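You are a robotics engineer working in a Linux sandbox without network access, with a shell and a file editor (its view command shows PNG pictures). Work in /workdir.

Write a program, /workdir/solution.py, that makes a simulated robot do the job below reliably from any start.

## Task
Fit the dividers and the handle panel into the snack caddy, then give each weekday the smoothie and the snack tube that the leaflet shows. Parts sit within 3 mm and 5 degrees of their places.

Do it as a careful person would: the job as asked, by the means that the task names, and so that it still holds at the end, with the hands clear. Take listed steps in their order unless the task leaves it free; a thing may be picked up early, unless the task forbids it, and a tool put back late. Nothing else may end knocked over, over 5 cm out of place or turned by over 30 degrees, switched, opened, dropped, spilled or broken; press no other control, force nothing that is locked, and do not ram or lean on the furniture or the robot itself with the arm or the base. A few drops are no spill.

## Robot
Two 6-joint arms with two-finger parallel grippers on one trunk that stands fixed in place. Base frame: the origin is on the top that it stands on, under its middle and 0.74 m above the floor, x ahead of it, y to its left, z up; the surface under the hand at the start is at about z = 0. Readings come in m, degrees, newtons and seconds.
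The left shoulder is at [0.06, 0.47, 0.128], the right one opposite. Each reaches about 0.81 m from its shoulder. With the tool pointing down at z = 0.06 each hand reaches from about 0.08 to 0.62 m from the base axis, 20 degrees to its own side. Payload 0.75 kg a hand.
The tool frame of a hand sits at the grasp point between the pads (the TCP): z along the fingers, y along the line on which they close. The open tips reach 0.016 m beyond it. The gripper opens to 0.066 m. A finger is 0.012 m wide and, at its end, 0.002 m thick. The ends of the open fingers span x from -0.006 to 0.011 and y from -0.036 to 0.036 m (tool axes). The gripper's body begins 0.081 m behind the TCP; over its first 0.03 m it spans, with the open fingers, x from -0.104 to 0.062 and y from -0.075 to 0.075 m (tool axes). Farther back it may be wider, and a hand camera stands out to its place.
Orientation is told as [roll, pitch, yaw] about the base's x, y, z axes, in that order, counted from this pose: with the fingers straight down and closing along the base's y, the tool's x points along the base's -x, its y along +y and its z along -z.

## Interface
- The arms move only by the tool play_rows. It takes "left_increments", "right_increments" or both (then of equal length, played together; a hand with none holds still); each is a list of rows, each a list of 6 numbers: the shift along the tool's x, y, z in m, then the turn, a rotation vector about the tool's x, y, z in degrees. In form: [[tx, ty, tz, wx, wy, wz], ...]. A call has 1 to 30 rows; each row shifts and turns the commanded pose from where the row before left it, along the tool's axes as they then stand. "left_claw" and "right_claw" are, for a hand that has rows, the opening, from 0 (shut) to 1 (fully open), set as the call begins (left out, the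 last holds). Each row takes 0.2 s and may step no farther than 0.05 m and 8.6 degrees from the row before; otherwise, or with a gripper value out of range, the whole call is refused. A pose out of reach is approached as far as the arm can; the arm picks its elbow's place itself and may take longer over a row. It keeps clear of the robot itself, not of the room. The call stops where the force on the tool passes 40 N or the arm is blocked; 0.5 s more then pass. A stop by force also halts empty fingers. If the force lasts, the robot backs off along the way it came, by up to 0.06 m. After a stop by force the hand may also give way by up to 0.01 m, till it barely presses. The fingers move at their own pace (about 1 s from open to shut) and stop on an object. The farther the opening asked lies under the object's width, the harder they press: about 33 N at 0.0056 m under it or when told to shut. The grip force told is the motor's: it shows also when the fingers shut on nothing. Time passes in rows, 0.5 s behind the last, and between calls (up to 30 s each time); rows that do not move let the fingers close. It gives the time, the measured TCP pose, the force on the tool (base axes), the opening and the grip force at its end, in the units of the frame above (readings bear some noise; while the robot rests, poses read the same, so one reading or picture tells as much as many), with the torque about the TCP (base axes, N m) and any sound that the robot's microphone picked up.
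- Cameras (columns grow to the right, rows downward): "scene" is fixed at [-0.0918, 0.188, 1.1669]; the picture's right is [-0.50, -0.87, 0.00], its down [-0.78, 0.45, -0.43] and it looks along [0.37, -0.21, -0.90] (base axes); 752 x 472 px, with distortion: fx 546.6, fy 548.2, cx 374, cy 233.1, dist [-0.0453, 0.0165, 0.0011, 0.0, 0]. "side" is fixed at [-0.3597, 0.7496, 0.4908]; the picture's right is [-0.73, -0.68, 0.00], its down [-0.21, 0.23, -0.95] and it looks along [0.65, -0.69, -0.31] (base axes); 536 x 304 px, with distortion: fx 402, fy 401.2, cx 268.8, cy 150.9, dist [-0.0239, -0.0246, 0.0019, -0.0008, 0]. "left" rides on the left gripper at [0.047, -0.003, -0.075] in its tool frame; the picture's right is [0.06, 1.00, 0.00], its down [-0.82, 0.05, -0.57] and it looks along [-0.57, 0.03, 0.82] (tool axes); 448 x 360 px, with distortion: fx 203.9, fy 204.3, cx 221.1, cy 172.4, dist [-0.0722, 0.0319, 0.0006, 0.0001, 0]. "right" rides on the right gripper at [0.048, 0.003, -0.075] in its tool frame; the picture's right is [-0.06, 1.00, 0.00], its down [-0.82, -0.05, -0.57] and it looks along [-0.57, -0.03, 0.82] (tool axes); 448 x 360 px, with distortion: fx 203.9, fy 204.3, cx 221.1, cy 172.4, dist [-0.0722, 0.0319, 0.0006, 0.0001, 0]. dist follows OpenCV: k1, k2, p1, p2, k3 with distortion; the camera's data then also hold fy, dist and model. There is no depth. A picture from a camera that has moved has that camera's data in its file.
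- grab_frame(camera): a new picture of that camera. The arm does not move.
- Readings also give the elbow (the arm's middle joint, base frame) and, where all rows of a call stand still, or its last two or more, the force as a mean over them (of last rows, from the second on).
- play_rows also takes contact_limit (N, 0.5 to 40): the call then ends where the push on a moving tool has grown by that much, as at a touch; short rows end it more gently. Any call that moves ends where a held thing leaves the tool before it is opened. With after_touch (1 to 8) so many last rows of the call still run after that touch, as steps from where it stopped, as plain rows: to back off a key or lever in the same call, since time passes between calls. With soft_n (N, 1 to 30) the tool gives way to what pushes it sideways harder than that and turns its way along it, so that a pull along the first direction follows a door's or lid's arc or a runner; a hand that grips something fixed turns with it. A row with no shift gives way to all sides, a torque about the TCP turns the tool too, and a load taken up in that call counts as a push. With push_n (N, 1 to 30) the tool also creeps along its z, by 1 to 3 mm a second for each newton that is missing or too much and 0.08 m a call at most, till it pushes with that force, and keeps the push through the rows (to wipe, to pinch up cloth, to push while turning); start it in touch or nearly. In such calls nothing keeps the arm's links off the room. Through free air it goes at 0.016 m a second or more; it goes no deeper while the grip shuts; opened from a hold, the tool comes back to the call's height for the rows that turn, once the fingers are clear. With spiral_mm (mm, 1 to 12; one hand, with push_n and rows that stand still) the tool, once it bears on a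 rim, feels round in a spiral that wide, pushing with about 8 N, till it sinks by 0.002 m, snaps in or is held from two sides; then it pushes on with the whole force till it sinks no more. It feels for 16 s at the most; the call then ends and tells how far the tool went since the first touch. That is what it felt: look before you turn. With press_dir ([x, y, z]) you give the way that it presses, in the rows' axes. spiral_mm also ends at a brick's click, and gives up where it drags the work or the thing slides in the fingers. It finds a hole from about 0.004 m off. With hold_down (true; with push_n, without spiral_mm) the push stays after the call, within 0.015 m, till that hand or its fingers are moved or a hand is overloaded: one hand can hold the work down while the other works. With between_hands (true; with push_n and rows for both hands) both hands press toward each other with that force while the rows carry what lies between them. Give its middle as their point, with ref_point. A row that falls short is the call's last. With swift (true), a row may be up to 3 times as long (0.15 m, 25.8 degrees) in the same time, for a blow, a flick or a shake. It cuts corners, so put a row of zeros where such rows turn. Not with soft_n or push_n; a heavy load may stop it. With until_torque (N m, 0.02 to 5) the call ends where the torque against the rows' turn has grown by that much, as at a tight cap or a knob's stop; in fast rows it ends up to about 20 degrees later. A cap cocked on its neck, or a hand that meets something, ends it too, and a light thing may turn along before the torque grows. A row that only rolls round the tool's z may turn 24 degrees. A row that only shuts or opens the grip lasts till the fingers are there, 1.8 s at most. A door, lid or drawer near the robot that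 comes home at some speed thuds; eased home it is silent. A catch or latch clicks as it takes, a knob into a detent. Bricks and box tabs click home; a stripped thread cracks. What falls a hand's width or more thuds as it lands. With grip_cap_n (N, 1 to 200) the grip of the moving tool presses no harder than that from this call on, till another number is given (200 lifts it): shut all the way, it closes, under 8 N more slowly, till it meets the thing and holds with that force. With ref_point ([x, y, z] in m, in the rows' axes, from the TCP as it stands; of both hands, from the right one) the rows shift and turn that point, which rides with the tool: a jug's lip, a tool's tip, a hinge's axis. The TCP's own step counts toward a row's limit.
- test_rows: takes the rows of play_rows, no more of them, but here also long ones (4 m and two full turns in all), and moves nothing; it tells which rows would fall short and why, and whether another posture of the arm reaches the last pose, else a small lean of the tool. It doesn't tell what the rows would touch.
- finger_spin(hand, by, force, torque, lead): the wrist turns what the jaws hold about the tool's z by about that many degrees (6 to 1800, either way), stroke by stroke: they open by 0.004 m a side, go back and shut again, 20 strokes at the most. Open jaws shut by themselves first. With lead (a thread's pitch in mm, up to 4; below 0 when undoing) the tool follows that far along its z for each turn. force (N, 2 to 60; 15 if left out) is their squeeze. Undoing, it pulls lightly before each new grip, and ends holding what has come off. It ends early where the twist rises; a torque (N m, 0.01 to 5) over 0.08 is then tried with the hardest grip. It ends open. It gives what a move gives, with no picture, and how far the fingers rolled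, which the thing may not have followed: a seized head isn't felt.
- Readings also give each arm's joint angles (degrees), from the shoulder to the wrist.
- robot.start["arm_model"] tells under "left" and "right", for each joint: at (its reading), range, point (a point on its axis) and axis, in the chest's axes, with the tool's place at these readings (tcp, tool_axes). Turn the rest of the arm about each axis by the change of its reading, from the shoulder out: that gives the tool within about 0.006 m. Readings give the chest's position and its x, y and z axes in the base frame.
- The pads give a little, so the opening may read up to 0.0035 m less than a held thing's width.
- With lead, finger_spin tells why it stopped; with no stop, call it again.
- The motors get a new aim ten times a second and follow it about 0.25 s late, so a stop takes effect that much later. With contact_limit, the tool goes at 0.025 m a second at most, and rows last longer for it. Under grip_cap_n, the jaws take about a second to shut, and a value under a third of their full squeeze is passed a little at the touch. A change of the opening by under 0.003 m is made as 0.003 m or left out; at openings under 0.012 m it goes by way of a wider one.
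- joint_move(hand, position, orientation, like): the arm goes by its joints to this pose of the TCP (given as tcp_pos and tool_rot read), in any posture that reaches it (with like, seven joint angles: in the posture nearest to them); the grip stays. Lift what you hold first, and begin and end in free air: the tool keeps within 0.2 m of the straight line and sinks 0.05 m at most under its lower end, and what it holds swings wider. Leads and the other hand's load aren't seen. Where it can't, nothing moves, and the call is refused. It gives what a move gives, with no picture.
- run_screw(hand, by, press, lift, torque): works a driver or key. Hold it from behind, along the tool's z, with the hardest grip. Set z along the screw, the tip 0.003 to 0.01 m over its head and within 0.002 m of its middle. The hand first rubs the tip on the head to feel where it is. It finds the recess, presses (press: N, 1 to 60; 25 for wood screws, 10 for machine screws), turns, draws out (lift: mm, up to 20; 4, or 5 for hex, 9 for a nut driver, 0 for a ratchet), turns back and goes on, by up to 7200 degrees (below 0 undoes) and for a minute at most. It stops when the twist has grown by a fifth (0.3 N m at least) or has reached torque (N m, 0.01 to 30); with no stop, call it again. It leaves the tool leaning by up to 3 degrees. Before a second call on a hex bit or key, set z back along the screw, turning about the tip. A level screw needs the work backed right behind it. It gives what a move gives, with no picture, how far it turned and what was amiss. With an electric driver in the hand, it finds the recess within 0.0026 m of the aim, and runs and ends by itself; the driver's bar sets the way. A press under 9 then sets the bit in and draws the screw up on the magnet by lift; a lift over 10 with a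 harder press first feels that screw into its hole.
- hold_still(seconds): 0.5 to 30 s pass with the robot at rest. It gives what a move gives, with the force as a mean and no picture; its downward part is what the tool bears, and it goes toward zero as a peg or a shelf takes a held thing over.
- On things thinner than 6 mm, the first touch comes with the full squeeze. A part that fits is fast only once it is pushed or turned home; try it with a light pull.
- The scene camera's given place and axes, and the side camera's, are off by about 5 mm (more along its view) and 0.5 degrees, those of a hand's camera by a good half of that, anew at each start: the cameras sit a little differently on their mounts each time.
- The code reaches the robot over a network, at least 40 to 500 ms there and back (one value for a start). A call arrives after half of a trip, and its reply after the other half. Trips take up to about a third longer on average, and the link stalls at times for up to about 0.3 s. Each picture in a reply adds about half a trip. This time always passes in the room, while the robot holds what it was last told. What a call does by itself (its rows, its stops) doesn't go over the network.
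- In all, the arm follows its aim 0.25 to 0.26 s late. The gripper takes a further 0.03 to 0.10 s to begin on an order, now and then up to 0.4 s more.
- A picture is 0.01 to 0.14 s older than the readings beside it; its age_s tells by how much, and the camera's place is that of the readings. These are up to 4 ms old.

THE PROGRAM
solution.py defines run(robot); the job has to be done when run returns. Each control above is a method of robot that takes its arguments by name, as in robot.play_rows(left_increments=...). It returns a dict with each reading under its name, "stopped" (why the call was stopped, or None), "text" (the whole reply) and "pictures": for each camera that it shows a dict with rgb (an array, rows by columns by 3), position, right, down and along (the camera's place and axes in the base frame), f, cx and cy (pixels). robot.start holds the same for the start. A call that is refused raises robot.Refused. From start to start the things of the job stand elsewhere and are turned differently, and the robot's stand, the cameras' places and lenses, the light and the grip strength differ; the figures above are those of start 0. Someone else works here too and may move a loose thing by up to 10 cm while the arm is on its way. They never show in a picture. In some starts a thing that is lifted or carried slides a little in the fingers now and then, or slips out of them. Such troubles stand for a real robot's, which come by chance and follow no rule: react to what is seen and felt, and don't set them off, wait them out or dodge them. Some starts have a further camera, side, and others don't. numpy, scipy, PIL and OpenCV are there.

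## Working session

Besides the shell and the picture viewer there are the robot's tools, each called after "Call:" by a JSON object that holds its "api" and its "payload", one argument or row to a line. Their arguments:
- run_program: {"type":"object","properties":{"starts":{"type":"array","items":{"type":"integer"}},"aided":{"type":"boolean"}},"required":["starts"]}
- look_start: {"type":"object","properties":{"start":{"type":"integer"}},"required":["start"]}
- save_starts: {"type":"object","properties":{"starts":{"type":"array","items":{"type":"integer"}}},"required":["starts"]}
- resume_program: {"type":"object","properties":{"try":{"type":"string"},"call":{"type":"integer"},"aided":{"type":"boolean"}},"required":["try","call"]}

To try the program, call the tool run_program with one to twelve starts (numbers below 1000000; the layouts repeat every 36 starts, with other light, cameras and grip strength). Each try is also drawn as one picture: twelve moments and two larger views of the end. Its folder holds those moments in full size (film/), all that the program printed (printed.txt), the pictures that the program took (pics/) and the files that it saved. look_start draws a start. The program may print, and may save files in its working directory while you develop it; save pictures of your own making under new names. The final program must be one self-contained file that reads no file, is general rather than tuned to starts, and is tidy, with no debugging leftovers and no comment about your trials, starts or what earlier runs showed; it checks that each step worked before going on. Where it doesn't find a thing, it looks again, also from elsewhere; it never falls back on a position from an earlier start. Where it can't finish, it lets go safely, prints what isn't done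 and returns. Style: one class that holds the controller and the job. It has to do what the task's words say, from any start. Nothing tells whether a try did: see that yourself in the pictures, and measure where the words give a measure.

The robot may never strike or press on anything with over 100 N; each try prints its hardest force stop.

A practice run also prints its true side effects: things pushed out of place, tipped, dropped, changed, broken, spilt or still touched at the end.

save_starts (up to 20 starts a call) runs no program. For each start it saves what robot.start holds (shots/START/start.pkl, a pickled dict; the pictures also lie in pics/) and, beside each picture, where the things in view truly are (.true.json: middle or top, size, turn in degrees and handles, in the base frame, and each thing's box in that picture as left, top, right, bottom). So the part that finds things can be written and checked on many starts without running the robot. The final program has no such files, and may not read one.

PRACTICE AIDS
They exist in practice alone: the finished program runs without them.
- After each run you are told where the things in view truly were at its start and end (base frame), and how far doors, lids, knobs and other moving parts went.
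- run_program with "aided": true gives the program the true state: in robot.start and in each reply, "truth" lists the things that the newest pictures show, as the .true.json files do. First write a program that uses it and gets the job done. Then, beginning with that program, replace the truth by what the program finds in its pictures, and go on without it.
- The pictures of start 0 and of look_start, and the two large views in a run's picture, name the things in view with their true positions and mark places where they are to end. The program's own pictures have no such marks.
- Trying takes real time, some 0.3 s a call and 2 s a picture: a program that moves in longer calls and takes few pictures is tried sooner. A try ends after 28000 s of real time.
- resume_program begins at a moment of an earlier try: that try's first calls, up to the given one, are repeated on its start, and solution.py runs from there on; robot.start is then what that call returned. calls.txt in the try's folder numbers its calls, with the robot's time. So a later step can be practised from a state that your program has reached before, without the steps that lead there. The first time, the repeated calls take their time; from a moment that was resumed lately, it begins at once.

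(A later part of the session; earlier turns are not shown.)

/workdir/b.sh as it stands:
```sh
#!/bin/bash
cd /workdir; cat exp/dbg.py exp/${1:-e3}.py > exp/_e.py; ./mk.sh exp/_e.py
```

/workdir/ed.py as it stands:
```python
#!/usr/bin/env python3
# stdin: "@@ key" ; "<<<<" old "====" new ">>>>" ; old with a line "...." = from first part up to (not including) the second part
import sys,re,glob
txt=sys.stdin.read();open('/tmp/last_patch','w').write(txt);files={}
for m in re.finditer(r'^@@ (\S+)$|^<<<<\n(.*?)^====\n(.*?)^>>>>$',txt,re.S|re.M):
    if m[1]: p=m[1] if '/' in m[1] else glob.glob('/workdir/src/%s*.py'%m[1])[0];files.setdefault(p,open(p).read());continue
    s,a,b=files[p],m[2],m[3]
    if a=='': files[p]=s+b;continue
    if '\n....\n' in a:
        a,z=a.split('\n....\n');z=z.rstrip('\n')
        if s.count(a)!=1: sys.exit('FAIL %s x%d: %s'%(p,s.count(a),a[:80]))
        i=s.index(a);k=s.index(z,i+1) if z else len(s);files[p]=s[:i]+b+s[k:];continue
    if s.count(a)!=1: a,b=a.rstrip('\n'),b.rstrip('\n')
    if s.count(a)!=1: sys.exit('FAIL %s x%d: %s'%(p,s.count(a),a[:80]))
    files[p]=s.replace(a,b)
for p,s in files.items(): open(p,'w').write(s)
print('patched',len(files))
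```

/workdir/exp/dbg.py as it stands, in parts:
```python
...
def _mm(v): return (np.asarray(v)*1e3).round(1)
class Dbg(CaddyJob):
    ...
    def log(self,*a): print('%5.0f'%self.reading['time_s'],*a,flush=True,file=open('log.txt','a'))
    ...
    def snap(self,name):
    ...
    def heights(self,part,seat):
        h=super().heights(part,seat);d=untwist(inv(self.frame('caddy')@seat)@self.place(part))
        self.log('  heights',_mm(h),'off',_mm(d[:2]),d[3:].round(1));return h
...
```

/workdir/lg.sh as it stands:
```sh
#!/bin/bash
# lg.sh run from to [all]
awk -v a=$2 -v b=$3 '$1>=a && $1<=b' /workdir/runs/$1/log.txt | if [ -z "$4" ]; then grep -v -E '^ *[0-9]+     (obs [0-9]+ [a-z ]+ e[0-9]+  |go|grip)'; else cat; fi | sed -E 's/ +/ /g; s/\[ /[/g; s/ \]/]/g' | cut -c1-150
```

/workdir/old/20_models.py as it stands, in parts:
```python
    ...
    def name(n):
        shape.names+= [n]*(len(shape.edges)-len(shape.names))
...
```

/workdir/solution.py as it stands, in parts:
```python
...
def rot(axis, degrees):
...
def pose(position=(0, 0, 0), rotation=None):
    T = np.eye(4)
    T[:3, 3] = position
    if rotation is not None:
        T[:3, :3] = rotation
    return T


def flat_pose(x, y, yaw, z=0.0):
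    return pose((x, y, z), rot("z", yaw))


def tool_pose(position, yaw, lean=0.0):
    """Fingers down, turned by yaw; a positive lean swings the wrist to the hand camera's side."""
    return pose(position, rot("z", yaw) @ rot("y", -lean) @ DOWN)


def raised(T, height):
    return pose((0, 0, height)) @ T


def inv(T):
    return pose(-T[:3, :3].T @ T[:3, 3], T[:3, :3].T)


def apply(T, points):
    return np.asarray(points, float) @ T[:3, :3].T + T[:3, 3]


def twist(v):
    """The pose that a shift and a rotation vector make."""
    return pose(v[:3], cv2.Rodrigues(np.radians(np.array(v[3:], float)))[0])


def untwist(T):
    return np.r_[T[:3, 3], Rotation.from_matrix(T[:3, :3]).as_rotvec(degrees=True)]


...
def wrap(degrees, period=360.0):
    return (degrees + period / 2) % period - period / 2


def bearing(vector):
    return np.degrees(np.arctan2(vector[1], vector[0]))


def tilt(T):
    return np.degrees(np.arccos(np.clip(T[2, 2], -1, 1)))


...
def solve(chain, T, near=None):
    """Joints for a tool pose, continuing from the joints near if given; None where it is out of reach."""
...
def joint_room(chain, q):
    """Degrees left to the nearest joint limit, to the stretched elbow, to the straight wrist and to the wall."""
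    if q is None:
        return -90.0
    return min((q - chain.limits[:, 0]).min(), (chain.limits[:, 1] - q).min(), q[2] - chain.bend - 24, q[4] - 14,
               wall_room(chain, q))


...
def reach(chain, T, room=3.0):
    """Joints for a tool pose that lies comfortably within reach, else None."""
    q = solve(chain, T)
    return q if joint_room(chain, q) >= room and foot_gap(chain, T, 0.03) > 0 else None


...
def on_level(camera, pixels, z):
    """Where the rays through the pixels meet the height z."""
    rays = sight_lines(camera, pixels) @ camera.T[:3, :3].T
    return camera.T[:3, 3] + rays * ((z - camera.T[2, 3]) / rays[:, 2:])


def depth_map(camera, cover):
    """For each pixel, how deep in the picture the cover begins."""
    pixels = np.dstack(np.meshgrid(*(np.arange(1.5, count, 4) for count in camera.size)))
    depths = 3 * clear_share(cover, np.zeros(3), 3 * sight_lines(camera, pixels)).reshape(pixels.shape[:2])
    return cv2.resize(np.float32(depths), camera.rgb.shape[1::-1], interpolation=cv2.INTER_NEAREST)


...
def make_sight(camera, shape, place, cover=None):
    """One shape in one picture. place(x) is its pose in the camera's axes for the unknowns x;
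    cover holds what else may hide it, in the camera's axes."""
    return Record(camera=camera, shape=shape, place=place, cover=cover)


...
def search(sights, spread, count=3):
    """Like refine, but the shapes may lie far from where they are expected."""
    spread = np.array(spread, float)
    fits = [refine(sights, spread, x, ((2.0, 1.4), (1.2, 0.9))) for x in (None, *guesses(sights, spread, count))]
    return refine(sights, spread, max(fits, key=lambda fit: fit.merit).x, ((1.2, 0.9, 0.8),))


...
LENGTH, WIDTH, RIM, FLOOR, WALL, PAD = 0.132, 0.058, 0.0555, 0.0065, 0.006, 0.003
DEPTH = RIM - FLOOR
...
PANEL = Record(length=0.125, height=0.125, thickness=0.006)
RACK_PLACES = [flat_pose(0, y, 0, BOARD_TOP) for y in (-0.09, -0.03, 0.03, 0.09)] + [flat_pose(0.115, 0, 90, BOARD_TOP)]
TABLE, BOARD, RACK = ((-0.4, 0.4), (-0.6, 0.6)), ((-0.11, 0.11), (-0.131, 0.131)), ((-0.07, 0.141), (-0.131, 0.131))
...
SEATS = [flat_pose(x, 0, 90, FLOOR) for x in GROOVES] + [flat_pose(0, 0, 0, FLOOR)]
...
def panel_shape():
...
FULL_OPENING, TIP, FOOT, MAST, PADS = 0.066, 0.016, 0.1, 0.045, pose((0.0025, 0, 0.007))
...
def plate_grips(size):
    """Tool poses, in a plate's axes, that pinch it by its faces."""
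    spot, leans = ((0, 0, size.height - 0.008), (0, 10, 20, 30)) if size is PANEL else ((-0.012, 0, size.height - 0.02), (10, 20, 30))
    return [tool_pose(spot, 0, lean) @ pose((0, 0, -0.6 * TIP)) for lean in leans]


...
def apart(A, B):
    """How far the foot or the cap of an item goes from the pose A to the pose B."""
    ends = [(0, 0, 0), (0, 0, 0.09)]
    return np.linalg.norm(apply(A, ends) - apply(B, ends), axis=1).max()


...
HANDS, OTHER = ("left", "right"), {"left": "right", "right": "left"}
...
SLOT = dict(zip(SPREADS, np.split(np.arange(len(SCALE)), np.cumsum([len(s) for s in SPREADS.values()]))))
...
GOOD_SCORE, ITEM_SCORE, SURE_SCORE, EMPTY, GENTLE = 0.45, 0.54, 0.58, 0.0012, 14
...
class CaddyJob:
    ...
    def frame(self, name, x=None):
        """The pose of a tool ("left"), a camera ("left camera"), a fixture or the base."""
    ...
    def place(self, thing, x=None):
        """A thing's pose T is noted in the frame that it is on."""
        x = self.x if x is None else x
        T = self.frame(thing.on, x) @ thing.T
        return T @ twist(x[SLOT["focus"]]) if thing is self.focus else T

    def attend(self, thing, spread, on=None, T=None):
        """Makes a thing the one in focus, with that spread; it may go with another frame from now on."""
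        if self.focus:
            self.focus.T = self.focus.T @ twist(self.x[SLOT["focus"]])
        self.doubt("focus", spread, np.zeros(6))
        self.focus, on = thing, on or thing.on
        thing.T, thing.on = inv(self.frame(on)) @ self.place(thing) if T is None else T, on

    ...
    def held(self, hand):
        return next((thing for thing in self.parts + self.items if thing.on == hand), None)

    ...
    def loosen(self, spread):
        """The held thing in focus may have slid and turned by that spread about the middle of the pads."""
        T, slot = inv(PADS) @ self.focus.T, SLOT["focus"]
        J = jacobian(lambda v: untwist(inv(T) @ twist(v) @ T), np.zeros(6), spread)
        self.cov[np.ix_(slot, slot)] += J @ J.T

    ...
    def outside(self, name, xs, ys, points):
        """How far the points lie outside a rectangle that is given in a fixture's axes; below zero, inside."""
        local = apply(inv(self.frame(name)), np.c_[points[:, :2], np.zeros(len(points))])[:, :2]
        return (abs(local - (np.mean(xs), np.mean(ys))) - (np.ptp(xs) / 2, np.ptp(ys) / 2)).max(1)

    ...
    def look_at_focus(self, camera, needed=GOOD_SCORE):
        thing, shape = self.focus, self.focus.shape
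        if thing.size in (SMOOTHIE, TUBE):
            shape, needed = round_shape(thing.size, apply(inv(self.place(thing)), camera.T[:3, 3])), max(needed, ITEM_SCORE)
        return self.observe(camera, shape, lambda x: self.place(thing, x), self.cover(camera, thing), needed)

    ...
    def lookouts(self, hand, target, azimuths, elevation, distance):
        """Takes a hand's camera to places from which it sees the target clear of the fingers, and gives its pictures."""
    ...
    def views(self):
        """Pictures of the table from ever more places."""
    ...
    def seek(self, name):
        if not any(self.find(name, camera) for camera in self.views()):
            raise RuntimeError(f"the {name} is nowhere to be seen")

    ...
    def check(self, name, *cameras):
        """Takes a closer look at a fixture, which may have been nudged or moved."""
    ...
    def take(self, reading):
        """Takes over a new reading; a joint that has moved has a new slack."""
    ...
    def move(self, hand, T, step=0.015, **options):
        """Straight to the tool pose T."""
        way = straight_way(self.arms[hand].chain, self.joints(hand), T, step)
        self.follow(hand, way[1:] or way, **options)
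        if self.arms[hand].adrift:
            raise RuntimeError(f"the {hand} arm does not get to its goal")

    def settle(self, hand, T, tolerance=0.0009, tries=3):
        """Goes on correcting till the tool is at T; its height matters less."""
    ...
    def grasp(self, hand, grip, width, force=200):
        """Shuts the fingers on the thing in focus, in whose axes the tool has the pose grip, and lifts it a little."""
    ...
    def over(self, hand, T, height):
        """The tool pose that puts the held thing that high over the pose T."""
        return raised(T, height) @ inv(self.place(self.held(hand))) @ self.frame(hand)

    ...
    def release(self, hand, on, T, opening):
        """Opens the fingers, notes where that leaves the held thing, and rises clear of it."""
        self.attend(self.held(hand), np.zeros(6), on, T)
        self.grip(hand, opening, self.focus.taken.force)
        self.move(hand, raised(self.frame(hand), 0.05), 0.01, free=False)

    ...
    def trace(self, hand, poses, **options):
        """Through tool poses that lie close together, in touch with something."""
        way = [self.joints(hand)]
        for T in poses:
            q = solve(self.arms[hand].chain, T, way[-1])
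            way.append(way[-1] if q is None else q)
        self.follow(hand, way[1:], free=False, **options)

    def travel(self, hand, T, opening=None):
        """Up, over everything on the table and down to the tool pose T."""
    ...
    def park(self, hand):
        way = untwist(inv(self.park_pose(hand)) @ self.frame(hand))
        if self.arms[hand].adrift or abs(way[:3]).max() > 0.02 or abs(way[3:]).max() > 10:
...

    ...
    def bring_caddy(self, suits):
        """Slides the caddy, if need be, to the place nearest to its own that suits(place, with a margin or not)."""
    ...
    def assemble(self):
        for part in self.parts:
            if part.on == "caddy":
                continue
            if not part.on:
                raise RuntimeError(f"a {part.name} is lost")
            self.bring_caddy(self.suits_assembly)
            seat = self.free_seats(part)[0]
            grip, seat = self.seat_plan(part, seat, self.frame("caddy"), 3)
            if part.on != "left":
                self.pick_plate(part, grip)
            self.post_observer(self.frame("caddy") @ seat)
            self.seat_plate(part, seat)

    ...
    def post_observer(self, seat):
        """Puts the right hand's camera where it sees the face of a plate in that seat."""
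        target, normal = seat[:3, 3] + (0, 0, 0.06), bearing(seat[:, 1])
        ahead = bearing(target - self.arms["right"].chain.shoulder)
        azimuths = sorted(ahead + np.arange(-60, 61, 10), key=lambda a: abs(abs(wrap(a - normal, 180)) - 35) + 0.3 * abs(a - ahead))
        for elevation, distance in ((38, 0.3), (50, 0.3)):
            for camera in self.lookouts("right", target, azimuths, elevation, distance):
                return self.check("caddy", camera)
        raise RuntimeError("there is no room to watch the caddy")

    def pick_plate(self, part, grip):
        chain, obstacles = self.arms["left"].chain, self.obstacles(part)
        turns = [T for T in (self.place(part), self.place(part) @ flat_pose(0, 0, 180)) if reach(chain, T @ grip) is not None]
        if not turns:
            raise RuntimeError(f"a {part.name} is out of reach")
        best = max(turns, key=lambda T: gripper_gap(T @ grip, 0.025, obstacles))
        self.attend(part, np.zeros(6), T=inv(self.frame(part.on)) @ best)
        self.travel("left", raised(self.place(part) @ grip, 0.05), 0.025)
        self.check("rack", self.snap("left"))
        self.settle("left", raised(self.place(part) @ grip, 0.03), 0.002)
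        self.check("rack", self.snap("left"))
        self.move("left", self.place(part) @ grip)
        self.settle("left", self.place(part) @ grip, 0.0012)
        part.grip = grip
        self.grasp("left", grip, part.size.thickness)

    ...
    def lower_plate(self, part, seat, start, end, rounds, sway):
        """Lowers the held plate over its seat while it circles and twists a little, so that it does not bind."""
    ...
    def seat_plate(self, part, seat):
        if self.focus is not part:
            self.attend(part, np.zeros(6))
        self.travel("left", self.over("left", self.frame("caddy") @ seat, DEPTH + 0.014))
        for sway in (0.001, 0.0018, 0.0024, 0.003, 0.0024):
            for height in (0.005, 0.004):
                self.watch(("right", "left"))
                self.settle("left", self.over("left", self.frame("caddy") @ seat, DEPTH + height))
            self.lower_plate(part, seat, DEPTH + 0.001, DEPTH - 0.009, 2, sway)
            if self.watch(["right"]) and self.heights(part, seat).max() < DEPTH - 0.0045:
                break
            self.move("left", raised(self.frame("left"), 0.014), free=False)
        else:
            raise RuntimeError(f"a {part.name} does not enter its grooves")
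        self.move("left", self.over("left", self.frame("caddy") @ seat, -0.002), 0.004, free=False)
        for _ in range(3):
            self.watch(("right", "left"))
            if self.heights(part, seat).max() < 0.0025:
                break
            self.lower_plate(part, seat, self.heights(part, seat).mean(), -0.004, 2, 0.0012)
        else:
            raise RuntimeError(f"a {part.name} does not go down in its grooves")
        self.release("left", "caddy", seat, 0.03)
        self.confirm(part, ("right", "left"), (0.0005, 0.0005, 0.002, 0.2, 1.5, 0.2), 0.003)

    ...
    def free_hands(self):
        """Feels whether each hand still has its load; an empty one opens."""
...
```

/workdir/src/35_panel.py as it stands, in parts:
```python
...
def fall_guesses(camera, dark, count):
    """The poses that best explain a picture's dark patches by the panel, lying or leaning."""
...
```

View /workdir/v/a.png

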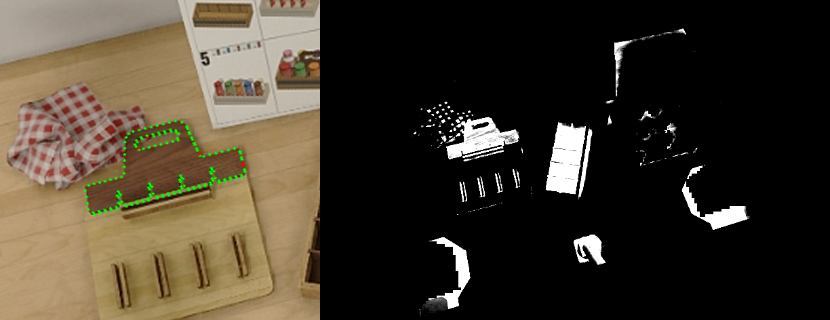

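```bash
cd /workdir && cat >> src/35_panel.py <<'E'


def fit_panel(camera, T, cover):
    """Lays the panel's outline on a picture, starting from the pose T."""
    def moved(v):
        return T @ PANEL_MIDDLE @ twist(v) @ inv(PANEL_MIDDLE)

    fit = search([make_sight(camera, panel_shape(), lambda v: inv(camera.T) @ moved(v), cover)], PANEL_SPREAD)
    fit.T = moved(fit.x)
    return fit
E
./ed.py <<'E'
@@ 35
<<<<
PANEL_MIDDLE = pose((0, 0, 0.05))
====
PANEL_MIDDLE, PANEL_SPREAD = pose((0, 0, 0.05)), (0.005, 0.012, 0.005, 5, 2, 3)
>>>>
@@ 20
<<<<
def gripper_gap(T, opening, obstacles):
====
def bar_grips():
    """Tool poses, in the panel's axes, that pinch its handle's bar by the edges, with one finger in the hole."""
    return [pose((0, 0, PANEL.height - 0.007), rot("x", 90)) @ tool_pose((0, 0, 0), flip, lean) @ pose((0, 0, 0.005 - TIP))
            for lean in (0, -15, 15) for flip in (0, 180)]


def gripper_gap(T, opening, obstacles):
>>>>
@@ 50
<<<<
        """The held thing in focus may have slid and turned by that spread about the middle of the pads."""
        T, slot = inv(PADS) @ self.focus.T, SLOT["focus"]
====
        """The held thing in focus may have slid and turned by that spread about the middle of the pads.
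        A plate that is held by its edges may also have tipped."""
        T, slot = inv(PADS) @ self.focus.T, SLOT["focus"]
        spread = np.add(spread, (0, 0, 0, 2 * abs(T[1, 2]), 0, 0))
>>>>
<<<<
        askew = untwist(inv(self.frame(hand) @ inv(grip)) @ self.place(thing))
        self.attend(thing, np.zeros(6), hand, inv(grip) @ twist(askew * (1, 0, 1, 0, 1, 0)))
====
        askew = untwist(inv(self.frame(hand)) @ self.place(thing) @ grip)
        self.attend(thing, np.zeros(6), hand, twist(askew * (1, 0, 1, 0, 1, 0)) @ inv(grip))
>>>>
<<<<
        """Opens the fingers, notes where that leaves the held thing, and rises clear of it."""
....
    def put_back(self, hand):
====
        """Opens the fingers, notes where that leaves the held thing, and gets clear of it: up, or back if a finger is under it."""
        self.attend(self.held(hand), np.zeros(6), on, T)
        self.grip(hand, opening, self.focus.taken.force)
        tool = self.frame(hand)
        self.move(hand, raised(tool, 0.05) if abs(tool[2, 1]) < 0.7 else tool @ pose((0, 0, -0.04)), 0.01, free=False)

>>>>
@@ 60
<<<<
    def assemble(self):
....
    def free_seats(self, part):
====
    def assemble(self):
        for part in self.parts:
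            if part.on in ("base", None):
                self.fetch_fallen(part)
            if part.on == "caddy":
                continue
            self.bring_caddy(self.suits_assembly)
            hand, grip, seat = self.seat_plan(part, self.free_seats(part)[0], self.frame("caddy"), 3)
            if part.on == "rack":
                self.pick_plate(part, hand, grip)
            self.post_observer(OTHER[hand], self.frame("caddy") @ seat, grip)
            self.seat_plate(part, hand, seat)

>>>>
<<<<
    def seat_plan(self, part, seat, caddy, room):
....
    def watch(self, hands, turn=3.0):
====
    def pick_poses(self, part, hand, grip):
        """Of the two poses that stand for a plate, as its faces are alike, those in which a hand reaches that grip."""
        turns = (self.place(part), self.place(part) @ flat_pose(0, 0, 180))
        return [T for T in turns if reach(self.arms[hand].chain, T @ grip) is not None]

    def plate_holds(self, part):
        """The hands and grips by which a part is held or may be taken."""
        if part.on in HANDS:
            return [(part.on, part.taken.grip)]
        if part.on == "rack":
            return [("left", grip) for grip in plate_grips(part.size)]
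        obstacles = self.obstacles(part)
        return [(hand, grip) for hand, grip in product(HANDS, plate_grips(part.size) + bar_grips())
                if any(gripper_gap(T @ grip, 0.025, obstacles) > -0.001 for T in self.pick_poses(part, hand, grip))]

    def seat_plan(self, part, seat, caddy, room):
        """The best hand and grip for a seat, and the seat turned to suit them; None if no arm has that much room."""
        plans = []
        for (hand, grip), turned in product(self.plate_holds(part), (seat, seat @ flat_pose(0, 0, 180))):
            chain = self.arms[hand].chain
            least = min(joint_room(chain, solve(chain, raised(caddy @ turned @ grip, height))) for height in (0, RIM + 0.01))
            if least > room:
                plans.append((min(least, 25) - 0.5 * (180 - tilt(grip)) + 20 * (hand == "left"), hand, grip, turned))
        return max(plans, key=lambda plan: plan[0])[1:] if plans else None

    def suits_assembly(self, place, margin):
        """Whether the seats that are left are within reach, with room for the gripper."""
        caddy, tools = flat_pose(*place), []
        for part in [part for part in self.parts if part.on != "caddy"][:1] + self.parts[4:]:
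            for seat in self.free_seats(part):
                plan = self.seat_plan(part, seat, caddy, 14 if margin else 4)
                if not plan:
                    return False
                tools.append(caddy @ plan[2] @ plan[1])
        obstacles = self.obstacles("caddy", *self.parts)
        return all(gripper_gap(T, 0.02, obstacles) > (0.008 if margin else 0.002) for T in tools)

    def post_observer(self, hand, seat, grip):
        """Puts a hand's camera where it sees the face of a plate in that seat, away from the other hand with its grip."""
        def drawback(azimuth):
            behind_other = max(0, np.cos(np.radians(azimuth - normal)) * grip[1, 2])
            return abs(abs(wrap(azimuth - normal, 180)) - 35) + 0.3 * abs(azimuth - ahead) + 100 * behind_other

        target, normal = seat[:3, 3] + (0, 0, 0.06), bearing(seat[:, 1])
        ahead = bearing(target - self.arms[hand].chain.shoulder)
        for elevation in (38, 50):
            for camera in self.lookouts(hand, target, sorted(ahead + np.arange(-60, 61, 10), key=drawback), elevation, 0.3):
                return self.check("caddy", camera)
        raise RuntimeError("there is no room to watch the caddy")

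    def pick_plate(self, part, hand, grip):
        def poised(gap):
            tool = self.place(part) @ grip
            return raised(tool, gap) if part.on == "rack" else tool @ pose((0, 0, -gap))

        def look():
            if part.on == "rack":
                self.check("rack", self.snap(hand))
            elif not self.look_at_focus(self.snap(hand)):
                raise RuntimeError(f"the {part.name} is not where it was")

        obstacles, turns = self.obstacles(part), self.pick_poses(part, hand, grip)
        if not turns:
            raise RuntimeError(f"a {part.name} is out of reach")
        best = max(turns, key=lambda T: gripper_gap(T @ grip, 0.025, obstacles))
        self.attend(part, np.multiply(PANEL_SPREAD, 0.6 * (part.on != "rack")), T=inv(self.frame(part.on)) @ best)
        self.travel(hand, poised(0.05), 0.025)
        look()
        self.settle(hand, poised(0.03), 0.002)
        look()
        self.move(hand, poised(0))
        self.settle(hand, poised(0), 0.0012)
        self.grasp(hand, grip, part.size.thickness if abs(grip[1, 1]) > 0.5 else BAR)

    def fetch_fallen(self, part):
        """Takes the panel up again after it has slipped out, unless it has dropped into its seat."""
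        if part.size is not PANEL or not any(self.spot_panel(part, camera) and self.inspect_panel(part) for camera in self.views()):
            raise RuntimeError(f"a {part.name} is lost")
        seat = self.frame("caddy") @ SEATS[4]
        if not part.stray or apart(self.place(part), seat) > 0.005:
            plan = self.seat_plan(part, SEATS[4], self.frame("caddy"), -99)
            if not plan:
                raise RuntimeError("the panel has fallen out of reach")
            self.pick_plate(part, *plan[:2])
            self.park(part.on)
        else:
            self.attend(part, np.zeros(6), "caddy", SEATS[4])
            self.confirm(part, HANDS[:1], SEATED, 0.003)

    def spot_panel(self, part, camera):
        """Searches a picture for the panel, standing where it belongs or toppled anywhere on the table; notes its pose."""
        pixels = np.dstack(np.meshgrid(*map(np.arange, camera.size))).reshape(-1, 2)
        table = self.outside("table", *TABLE, on_level(camera, pixels, 0.02)).reshape(camera.rgb.shape[:2]) < 0
        shown = table & (depth_map(camera, self.cover(camera, "caddy", *self.parts)) > 2)
        dark = np.float32(shown * np.clip(5 * (self.white[camera.name][0] - camera.channels[..., 0] - 0.75), 0, 1))
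        poses = [self.frame("rack") @ RACK_PLACES[4], *(raised(self.frame("caddy") @ SEATS[4], lift) for lift in (0, 0.02, 0.04))]
        cover = self.cover(camera, part)
        fit = max((fit_panel(camera, T, cover) for T in poses + fall_guesses(camera, dark, 6)), key=lambda fit: fit.merit)
        if fit.score < SURE_SCORE or fit.support < 35:
            return False
        self.attend(part, PANEL_SPREAD, "base", fit.T)
        return True

    def inspect_panel(self, part):
        """Whether the nearer hand's camera also sees the fallen panel."""
        target = apply(self.place(part), PANEL_MIDDLE[:3, 3])
        hand = min(HANDS, key=lambda hand: np.linalg.norm(target - self.arms[hand].chain.shoulder) - 0.1 * (hand == "left"))
        azimuths = bearing(target - self.arms[hand].chain.shoulder) + np.array([0, 30, -30])
        return any(self.spot_panel(part, camera) for camera in self.lookouts(hand, target, azimuths, 60, 0.27))

>>>>
<<<<
            poses.append(self.over("left", self.frame("caddy") @ seat @ wobble, start + share * (end - start)))
        self.trace("left", poses)
....
    def confirm(self, thing, hands, spread, tolerance):
====
            poses.append(self.over(part.on, self.frame("caddy") @ seat @ wobble, start + share * (end - start)))
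        self.trace(part.on, poses)

    def seat_plate(self, part, hand, seat):
        hands = (OTHER[hand], hand)
        if self.focus is not part:
            self.attend(part, np.zeros(6))
        self.travel(hand, self.over(hand, self.frame("caddy") @ seat, DEPTH + 0.014))
        for sway in (0.001, 0.0018, 0.0024, 0.003, 0.0024):
            for height in (0.005, 0.004):
                self.watch(hands)
                self.settle(hand, self.over(hand, self.frame("caddy") @ seat, DEPTH + height))
            self.lower_plate(part, seat, DEPTH + 0.001, DEPTH - 0.009, 2, sway)
            if self.watch(hands[:1]) and self.heights(part, seat).max() < DEPTH - 0.0045:
                break
            self.move(hand, raised(self.frame(hand), 0.014), free=False)
        else:
            raise RuntimeError(f"a {part.name} does not enter its grooves")
        self.move(hand, self.over(hand, self.frame("caddy") @ seat, -0.002), 0.004, free=False)
        for _ in range(3):
            self.watch(hands)
            if self.heights(part, seat).max() < 0.0025:
                break
            self.lower_plate(part, seat, self.heights(part, seat).mean(), -0.004, 2, 0.0012)
        else:
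            raise RuntimeError(f"a {part.name} does not go down in its grooves")
        self.release(hand, "caddy", seat, 0.03)
        self.confirm(part, hands, SEATED, 0.003)

>>>>
<<<<
        if not part.stray or apart(self.place(part), seat) > 0.005:
====
        if apart(self.place(part), seat) > 0.005:
>>>>
@@ 50
<<<<
STRICTNESS = 
====
SEATED = (0.0005, 0.0005, 0.002, 0.2, 1.5, 0.2)
STRICTNESS = 
>>>>
@@ 20
<<<<
BOARD_TOP = 0.009
====
BOARD_TOP, BAR = 0.009, 0.014
>>>>
@@ 80
<<<<
        self.free_hands()
        self.seek("caddy")
====
        self.free_hands()
        if all(part.on not in ("base", None) for part in self.parts):
            self.seek("caddy")
>>>>
@@ exp/dbg.py
<<<<
    def pick_plate(self,part,grip): self.log('PICK',part.name,round(180-tilt(grip)));return super().pick_plate(part,grip)
    def seat_plate(self,part,seat): self.log('SEAT',_mm(seat[0,3]));return super().seat_plate(part,seat)
====
    def pick_plate(self,part,hand,grip): self.log('PICK',part.name,hand,round(180-tilt(grip)));return super().pick_plate(part,hand,grip)
    def seat_plate(self,part,hand,seat): self.log('SEAT',_mm(seat[0,3]));return super().seat_plate(part,hand,seat)
    def spot_panel(self,part,camera):
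        r=super().spot_panel(part,camera);t=[(t['centre'],t['yaw'],t['tilt']) for t in self.truth or () if 'panel' in t['name']]
        self.log('  panel',camera.n,camera.name[:5],r,*((_mm(apply(part.T,(0,0,.0625))).round(),round(bearing(part.T[:,0])),round(tilt(part.T))) if r else ()),t);return r
>>>>
E
cat > exp/e7.py <<'E'

class Drop(Dbg):
    drops=0;armed=False;most=2
    def seat_plate(self,part,hand,seat):
        self.armed=part.size is PANEL and self.drops<self.most
        return super().seat_plate(part,hand,seat)
    def follow(self,hand,way,*a,**k):
        if not self.armed or len(way)<8: return super().follow(hand,way,*a,**k)
        self.armed=False;self.drops+=1
        rng=self.__dict__.setdefault('rng',np.random.default_rng(int(abs(self.home[0])*1e7)))
        share=rng.uniform(0.05,1.1);super().follow(hand,way[:int(len(way)*share)+1],*a,**k)
        self.grip(hand,0.03)
        if abs(self.frame(hand)[2,1])>0.5: self.move(hand,self.frame(hand)@pose((0,0,-0.03)))
        self.take(self.robot.hold_still(seconds=1));self.grip(hand,0)
        self.snap('scene');d=[(t['centre'],t['yaw'],t['tilt']) for t in self.truth if 'panel' in t['name']]
        self.log('DROP %.2f'%share,d);print('DROP %.2f'%share,d)
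        raise RuntimeError('')
    def fill(self): pass
    def return_caddy(self): pass
def run(robot):
    j=Drop(robot)
    try: j.run()
    except Exception: j.log(traceback.format_exc());print(traceback.format_exc()[-600:])
    j.snap('scene');C=inv(j.frame('caddy'));tr=j.truth;cad=[t for t in tr if 'caddy' in t['name']][0];C=inv(flat_pose(*cad['centre'][:2],cad['yaw']))
    v=[(_mm(apply(C,t['centre'])).round(),t['tilt']) for t in tr if 'panel' in t['name']]
    j.log('END cpu %.0f'%time.process_time(),v);print(v)
E
grep -n "part.grip\|\.grip = " src/*.py; ./b.sh e7; python3 -m pyflakes solution.py 2>/dev/null | head
```

```text
patched 6
2267 solution.py
```

Call:
{"api": "run_program", "payload": {
  "starts": [52,61,64,66,67,69],
  "aided": true
}}

```text
start 52: the program ran to its end; ended at 378 s after 216 calls; force stops 0; side effects: none; picture: runs/024_start52/film.png
truly, at the start (base frame, m): snack caddy middle [0.298, -0.028, 0.028], turned 145.0 degrees; divider middle [0.293, 0.342, 0.034], turned 0.0 degrees; divider middle [0.293, 0.282, 0.034], turned 0.0 degrees; divider middle [0.293, 0.222, 0.034], turned 0.0 degrees; divider middle [0.293, 0.162, 0.034], turned 0.0 degrees; handle panel middle [0.408, 0.252, 0.072], turned -90.0 degrees; strawberry smoothie middle [0.408, -0.315, 0.059], turned -105.0 degrees; mango smoothie middle [0.305, -0.241, 0.059], turned 38.0 degrees; blueberry smoothie middle [0.422, -0.186, 0.05], turned 179.0 degrees; strawberry smoothie middle [0.237, -0.447, 0.059], turned -79.0 degrees; mango smoothie middle [0.408, -0.381, 0.059], turned -69.0 degrees; raisin tube middle [0.267, -0.367, 0.05], turned -8.0 degrees; pistachio tube middle [0.333, -0.381, 0.05], turned -84.0 degrees;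 apricot tube middle [0.071, -0.266, 0.041], turned -20.0 degrees; cashew tube middle [0.333, -0.315, 0.05], turned -100.0 degrees; almond tube middle [0.232, -0.248, 0.05], turned 27.0 degrees
truly, at the end (base frame, m): snack caddy middle [0.301, -0.02, 0.028], turned 156.0 degrees; divider middle [0.278, -0.01, 0.031], turned -115.0 degrees; divider middle [0.324, -0.03, 0.031], turned -115.0 degrees; divider middle [0.233, 0.011, 0.031], turned -114.0 degrees; divider middle [0.369, -0.051, 0.031], turned -115.0 degrees; handle panel middle [0.302, -0.02, 0.069], turned 156.0 degrees; strawberry smoothie middle [0.408, -0.315, 0.059], turned -105.0 degrees; mango smoothie middle [0.305, -0.241, 0.059], turned 38.0 degrees; blueberry smoothie middle [0.422, -0.186, 0.05], turned 179.0 degrees; strawberry smoothie middle [0.237, -0.447, 0.059], turned -79.0 degrees; mango smoothie middle [0.408, -0.381, 0.059], turned -69.0 degrees; raisin tube middle [0.267, -0.367, 0.05], turned -8.0 degrees; pistachio tube middle [0.333, -0.381, 0.05], turned -84.0 degrees; apricot tube middle [0.071, -0.266, 0.041], turned -20.0 degrees; cashew tube middle [0.333, -0.315, 0.05], turned -100.0 degrees; almond tube middle [0.232, -0.248, 0.05], turned 27.0 degrees
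DROP 0.22 [([0.407, 0.228, 0.072], -90.0, 0)]
256 
DROP 0.78 [([0.315, 0.008, 0.116], 156.0, 2)]
308 
[(array([-1., -0., 69.]), 0)]

start 61: the program ran to its end; ended at 345 s after 219 calls; force stops 0; side effects: none; picture: runs/024_start61/film.png
truly, at the start (base frame, m): snack caddy middle [0.235, -0.043, 0.028], turned -176.0 degrees; divider middle [0.293, 0.342, 0.034], turned 0.0 degrees; divider middle [0.293, 0.282, 0.034], turned 0.0 degrees; divider middle [0.293, 0.222, 0.034], turned 0.0 degrees; divider middle [0.293, 0.162, 0.034], turned 0.0 degrees; handle panel middle [0.408, 0.252, 0.072], turned -90.0 degrees; strawberry smoothie middle [0.408, -0.315, 0.059], turned -105.0 degrees; mango smoothie middle [0.333, -0.249, 0.059], turned -96.0 degrees; blueberry smoothie middle [0.325, -0.322, 0.059], turned -72.0 degrees; strawberry smoothie middle [0.311, -0.555, 0.019], turned 1.0 degrees; mango smoothie middle [0.423, -0.396, 0.059], turned -158.0 degrees; raisin tube middle [0.251, -0.358, 0.05], turned 169.0 degrees; pistachio tube middle [0.307, -0.411, 0.05], turned -84.0 degrees; apricot tube middle [0.108, -0.319, 0.041], turned -151.0 degrees; cashew tube middle [0.451, -0.169, 0.041], turned 116.0 degrees; almond tube middle [0.241, -0.224, 0.05], turned -133.0 degrees
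truly, at the end (base frame, m): snack caddy middle [0.235, -0.042, 0.028], turned -175.0 degrees; divider middle [0.16, -0.048, 0.031], turned -85.0 degrees; divider middle [0.209, -0.044, 0.031], turned -85.0 degrees; divider middle [0.26, -0.04, 0.031], turned -85.0 degrees; divider middle [0.31, -0.035, 0.031], turned -85.0 degrees; handle panel middle [0.235, -0.041, 0.069], turned -175.0 degrees; strawberry smoothie middle [0.408, -0.315, 0.059], turned -105.0 degrees; mango smoothie middle [0.333, -0.249, 0.059], turned -96.0 degrees; blueberry smoothie middle [0.325, -0.322, 0.059], turned -72.0 degrees; strawberry smoothie middle [0.311, -0.555, 0.019], turned 1.0 degrees; mango smoothie middle [0.423, -0.396, 0.059], turned -158.0 degrees; raisin tube middle [0.251, -0.358, 0.05], turned 169.0 degrees; pistachio tube middle [0.307, -0.411, 0.05], turned -84.0 degrees; apricot tube middle [0.108, -0.319, 0.041], turned -151.0 degrees; cashew tube middle [0.451, -0.169, 0.041], turned 116.0 degrees; almond tube middle [0.241, -0.224, 0.05], turned -133.0 degrees
DROP 0.20 [([0.474, 0.251, 0.02], -92.0, 102)]
220 
DROP 0.23 [([0.323, 0.207, 0.029], 177.0, 90)]
274 
[(array([-0., -1., 69.]), 0)]

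start 64: the program ran to its end; ended at 421 s after 230 calls; force stops 0; side effects: none; picture: runs/024_start64/film.png
truly, at the start (base frame, m): snack caddy middle [0.252, -0.066, 0.028], turned -29.0 degrees; divider middle [0.293, 0.342, 0.034], turned 0.0 degrees; divider middle [0.293, 0.282, 0.034], turned 0.0 degrees; divider middle [0.293, 0.222, 0.034], turned 0.0 degrees; divider middle [0.293, 0.162, 0.034], turned 0.0 degrees; handle panel middle [0.408, 0.252, 0.072], turned -90.0 degrees; strawberry smoothie middle [0.416, -0.316, 0.059], turned -100.0 degrees; mango smoothie middle [0.336, -0.257, 0.059], turned -91.0 degrees; blueberry smoothie middle [0.41, -0.25, 0.059], turned -82.0 degrees; strawberry smoothie middle [0.333, -0.458, 0.059], turned 134.0 degrees; mango smoothie middle [0.422, -0.382, 0.059], turned -64.0 degrees; raisin tube middle [0.251, -0.339, 0.05], turned -118.0 degrees; pistachio tube middle [0.348, -0.389, 0.05], turned -79.0 degrees; apricot tube middle [0.168, -0.385, 0.041], turned 103.0 degrees; cashew tube middle [0.342, -0.323, 0.05], turned -95.0 degrees; almond tube middle [0.267, -0.25, 0.05], turned 82.0 degrees
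truly, at the end (base frame, m): snack caddy middle [0.253, -0.07, 0.028], turned -29.0 degrees; divider middle [0.275, -0.083, 0.031], turned -119.0 degrees; divider middle [0.319, -0.107, 0.031], turned -119.0 degrees; divider middle [0.231, -0.058, 0.031], turned -119.0 degrees; divider middle [0.188, -0.034, 0.031], turned -119.0 degrees; handle panel middle [0.253, -0.07, 0.069], turned -29.0 degrees; strawberry smoothie middle [0.416, -0.316, 0.059], turned -100.0 degrees; mango smoothie middle [0.336, -0.257, 0.059], turned -91.0 degrees; blueberry smoothie middle [0.41, -0.25, 0.059], turned -82.0 degrees; strawberry smoothie middle [0.333, -0.458, 0.059], turned 134.0 degrees; mango smoothie middle [0.422, -0.382, 0.059], turned -64.0 degrees; raisin tube middle [0.251, -0.339, 0.05], turned -118.0 degrees; pistachio tube middle [0.348, -0.389, 0.05], turned -79.0 degrees; apricot tube middle [0.168, -0.385, 0.041], turned 103.0 degrees; cashew tube middle [0.342, -0.323, 0.05], turned -95.0 degrees; almond tube middle [0.267, -0.25, 0.05], turned 82.0 degrees
DROP 0.69 [([0.343, 0.072, 0.009], 165.0, 85)]
297 
DROP 0.79 [([0.284, -0.033, 0.213], -29.0, 8)]
357 
[(array([ 0.,  0., 69.]), 0)]

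start 66: the program ran to its end; ended at 296 s after 181 calls; force stops 0; side effects: none; picture: runs/024_start66/film.png
truly, at the start (base frame, m): snack caddy middle [0.243, -0.075, 0.028], turned -179.0 degrees; divider middle [0.293, 0.342, 0.034], turned 0.0 degrees; divider middle [0.293, 0.282, 0.034], turned 0.0 degrees; divider middle [0.293, 0.222, 0.034], turned 0.0 degrees; divider middle [0.293, 0.162, 0.034], turned 0.0 degrees; handle panel middle [0.408, 0.252, 0.072], turned -90.0 degrees; strawberry smoothie middle [0.426, -0.181, 0.05], turned 61.0 degrees; mango smoothie middle [0.322, -0.233, 0.059], turned 36.0 degrees; blueberry smoothie middle [0.428, -0.269, 0.059], turned -108.0 degrees; strawberry smoothie middle [0.253, -0.552, 0.019], turned 176.0 degrees; mango smoothie middle [0.434, -0.378, 0.059], turned -37.0 degrees; raisin tube middle [0.137, -0.304, 0.041], turned 3.0 degrees; pistachio tube middle [0.312, -0.411, 0.05], turned -146.0 degrees; apricot tube middle [0.256, -0.32, 0.05], turned 76.0 degrees; cashew tube middle [0.353, -0.309, 0.05], turned -85.0 degrees; almond tube middle [0.258, -0.249, 0.05], turned -108.0 degrees
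truly, at the end (base frame, m): snack caddy middle [0.228, -0.056, 0.028], turned 174.0 degrees; divider middle [0.154, -0.048, 0.031], turned -96.0 degrees; divider middle [0.204, -0.054, 0.031], turned -96.0 degrees; divider middle [0.254, -0.059, 0.031], turned -96.0 degrees; divider middle [0.303, -0.064, 0.031], turned -96.0 degrees; handle panel middle [0.228, -0.056, 0.069], turned 174.0 degrees; strawberry smoothie middle [0.426, -0.181, 0.05], turned 61.0 degrees; mango smoothie middle [0.322, -0.233, 0.059], turned 36.0 degrees; blueberry smoothie middle [0.428, -0.269, 0.059], turned -108.0 degrees; strawberry smoothie middle [0.253, -0.552, 0.019], turned 176.0 degrees; mango smoothie middle [0.434, -0.378, 0.059], turned -37.0 degrees; raisin tube middle [0.137, -0.304, 0.041], turned 3.0 degrees; pistachio tube middle [0.312, -0.411, 0.05], turned -146.0 degrees; apricot tube middle [0.256, -0.32, 0.05], turned 76.0 degrees; cashew tube middle [0.353, -0.309, 0.05], turned -85.0 degrees; almond tube middle [0.258, -0.249, 0.05], turned -108.0 degrees
DROP 0.87 [([0.228, -0.056, 0.069], 174.0, 0)]
262 
[(array([ 0.,  0., 69.]), 0)]

start 67: the program ran to its end; ended at 282 s after 165 calls; force stops 0; side effects: none; picture: runs/024_start67/film.png
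truly, at the start (base frame, m): snack caddy middle [0.231, -0.008, 0.028], turned 22.0 degrees; divider middle [0.293, 0.342, 0.034], turned 0.0 degrees; divider middle [0.293, 0.282, 0.034], turned 0.0 degrees; divider middle [0.293, 0.222, 0.034], turned 0.0 degrees; divider middle [0.293, 0.162, 0.034], turned 0.0 degrees; handle panel middle [0.408, 0.252, 0.072], turned -90.0 degrees; strawberry smoothie middle [0.414, -0.307, 0.059], turned 106.0 degrees; mango smoothie middle [0.323, -0.195, 0.05], turned -49.0 degrees; blueberry smoothie middle [0.409, -0.17, 0.05], turned 85.0 degrees; strawberry smoothie middle [0.237, -0.444, 0.059], turned -78.0 degrees; mango smoothie middle [0.408, -0.381, 0.059], turned -69.0 degrees; raisin tube middle [0.071, -0.34, 0.041], turned 79.0 degrees; pistachio tube middle [0.333, -0.381, 0.05], turned -84.0 degrees; apricot tube middle [0.079, -0.266, 0.041], turned 166.0 degrees; cashew tube middle [0.226, -0.239, 0.05], turned 45.0 degrees; almond tube middle [0.437, -0.238, 0.05], turned 109.0 degrees
truly, at the end (base frame, m): snack caddy middle [0.231, -0.006, 0.028], turned 22.0 degrees; divider middle [0.162, -0.035, 0.031], turned -68.0 degrees; divider middle [0.207, -0.016, 0.031], turned -68.0 degrees; divider middle [0.254, 0.003, 0.031], turned -68.0 degrees; divider middle [0.301, 0.022, 0.031], turned -68.0 degrees; handle panel middle [0.231, -0.007, 0.069], turned -158.0 degrees; strawberry smoothie middle [0.414, -0.307, 0.059], turned 106.0 degrees; mango smoothie middle [0.323, -0.195, 0.05], turned -49.0 degrees; blueberry smoothie middle [0.409, -0.17, 0.05], turned 85.0 degrees; strawberry smoothie middle [0.237, -0.444, 0.059], turned -78.0 degrees; mango smoothie middle [0.408, -0.381, 0.059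], turned -69.0 degrees; raisin tube middle [0.071, -0.34, 0.041], turned 79.0 degrees; pistachio tube middle [0.333, -0.381, 0.05], turned -84.0 degrees; apricot tube middle [0.079, -0.266, 0.041], turned 166.0 degrees; cashew tube middle [0.226, -0.239, 0.05], turned 45.0 degrees; almond tube middle [0.437, -0.238, 0.05], turned 109.0 degrees
DROP 1.05 [([0.231, -0.007, 0.069], -158.0, 0)]
256 
[(array([-0., -1., 69.]), 0)]

start 69: the program ran to its end; ended at 518 s after 242 calls; force stops 0; side effects: none; picture: runs/024_start69/film.png
truly, at the start (base frame, m): snack caddy middle [0.281, -0.052, 0.028], turned -105.0 degrees; divider middle [0.293, 0.342, 0.034], turned 0.0 degrees; divider middle [0.293, 0.282, 0.034], turned 0.0 degrees; divider middle [0.293, 0.222, 0.034], turned 0.0 degrees; divider middle [0.293, 0.162, 0.034], turned 0.0 degrees; handle panel middle [0.408, 0.252, 0.072], turned -90.0 degrees; strawberry smoothie middle [0.343, -0.415, 0.059], turned -12.0 degrees; mango smoothie middle [0.319, -0.248, 0.059], turned -7.0 degrees; blueberry smoothie middle [0.44, -0.174, 0.05], turned -167.0 degrees; strawberry smoothie middle [0.325, -0.562, 0.019], turned 175.0 degrees; mango smoothie middle [0.41, -0.435, 0.059], turned -92.0 degrees; raisin tube middle [0.288, -0.355, 0.05], turned 89.0 degrees; pistachio tube middle [0.438, -0.254, 0.05], turned -119.0 degrees; apricot tube middle [0.136, -0.29, 0.041], turned 62.0 degrees; cashew tube middle [0.229, -0.42, 0.05], turned -60.0 degrees; almond tube middle [0.258, -0.249, 0.05], turned -108.0 degrees
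truly, at the end (base frame, m): snack caddy middle [0.277, -0.036, 0.028], turned -105.0 degrees; divider middle [0.258, -0.108, 0.031], turned -15.0 degrees; divider middle [0.27, -0.061, 0.031], turned -15.0 degrees; divider middle [0.284, -0.013, 0.031], turned -15.0 degrees; divider middle [0.297, 0.037, 0.031], turned -15.0 degrees; handle panel middle [0.248, -0.05, 0.059], turned -113.0 degrees; strawberry smoothie middle [0.343, -0.415, 0.059], turned -12.0 degrees; mango smoothie middle [0.319, -0.248, 0.059], turned -7.0 degrees; blueberry smoothie middle [0.44, -0.174, 0.05], turned -167.0 degrees; strawberry smoothie middle [0.325, -0.562, 0.019], turned 175.0 degrees; mango smoothie middle [0.41, -0.435, 0.059], turned -92.0 degrees; raisin tube middle [0.288, -0.355, 0.05], turned 89.0 degrees; pistachio tube middle [0.438, -0.254, 0.05], turned -119.0 degrees; apricot tube middle [0.136, -0.29, 0.041], turned 62.0 degrees; cashew tube middle [0.229, -0.42, 0.05], turned -60.0 degrees; almond tube middle [0.258, -0.249, 0.05], turned -108.0 degrees
DROP 0.39 [([0.386, 0.103, 0.047], 179.0, 55)]
334 
DROP 0.72 [([0.31, -0.077, 0.119], -113.0, 0)]
391 
416 the panel has fallen out of reach
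438 the panel has fallen out of reach
470 the handle panel is not where it was
506 the left arm does not get to its goal
Not done, as the left arm does not get to its goal. Not in the caddy: handle panel, blueberry smoothie, mango smoothie, strawberry smoothie, strawberry smoothie, mango smoothie, apricot tube, pistachio tube, cashew tube, raisin tube, almond tube
[(array([ 21., -24.,  59.]), 90)]
```

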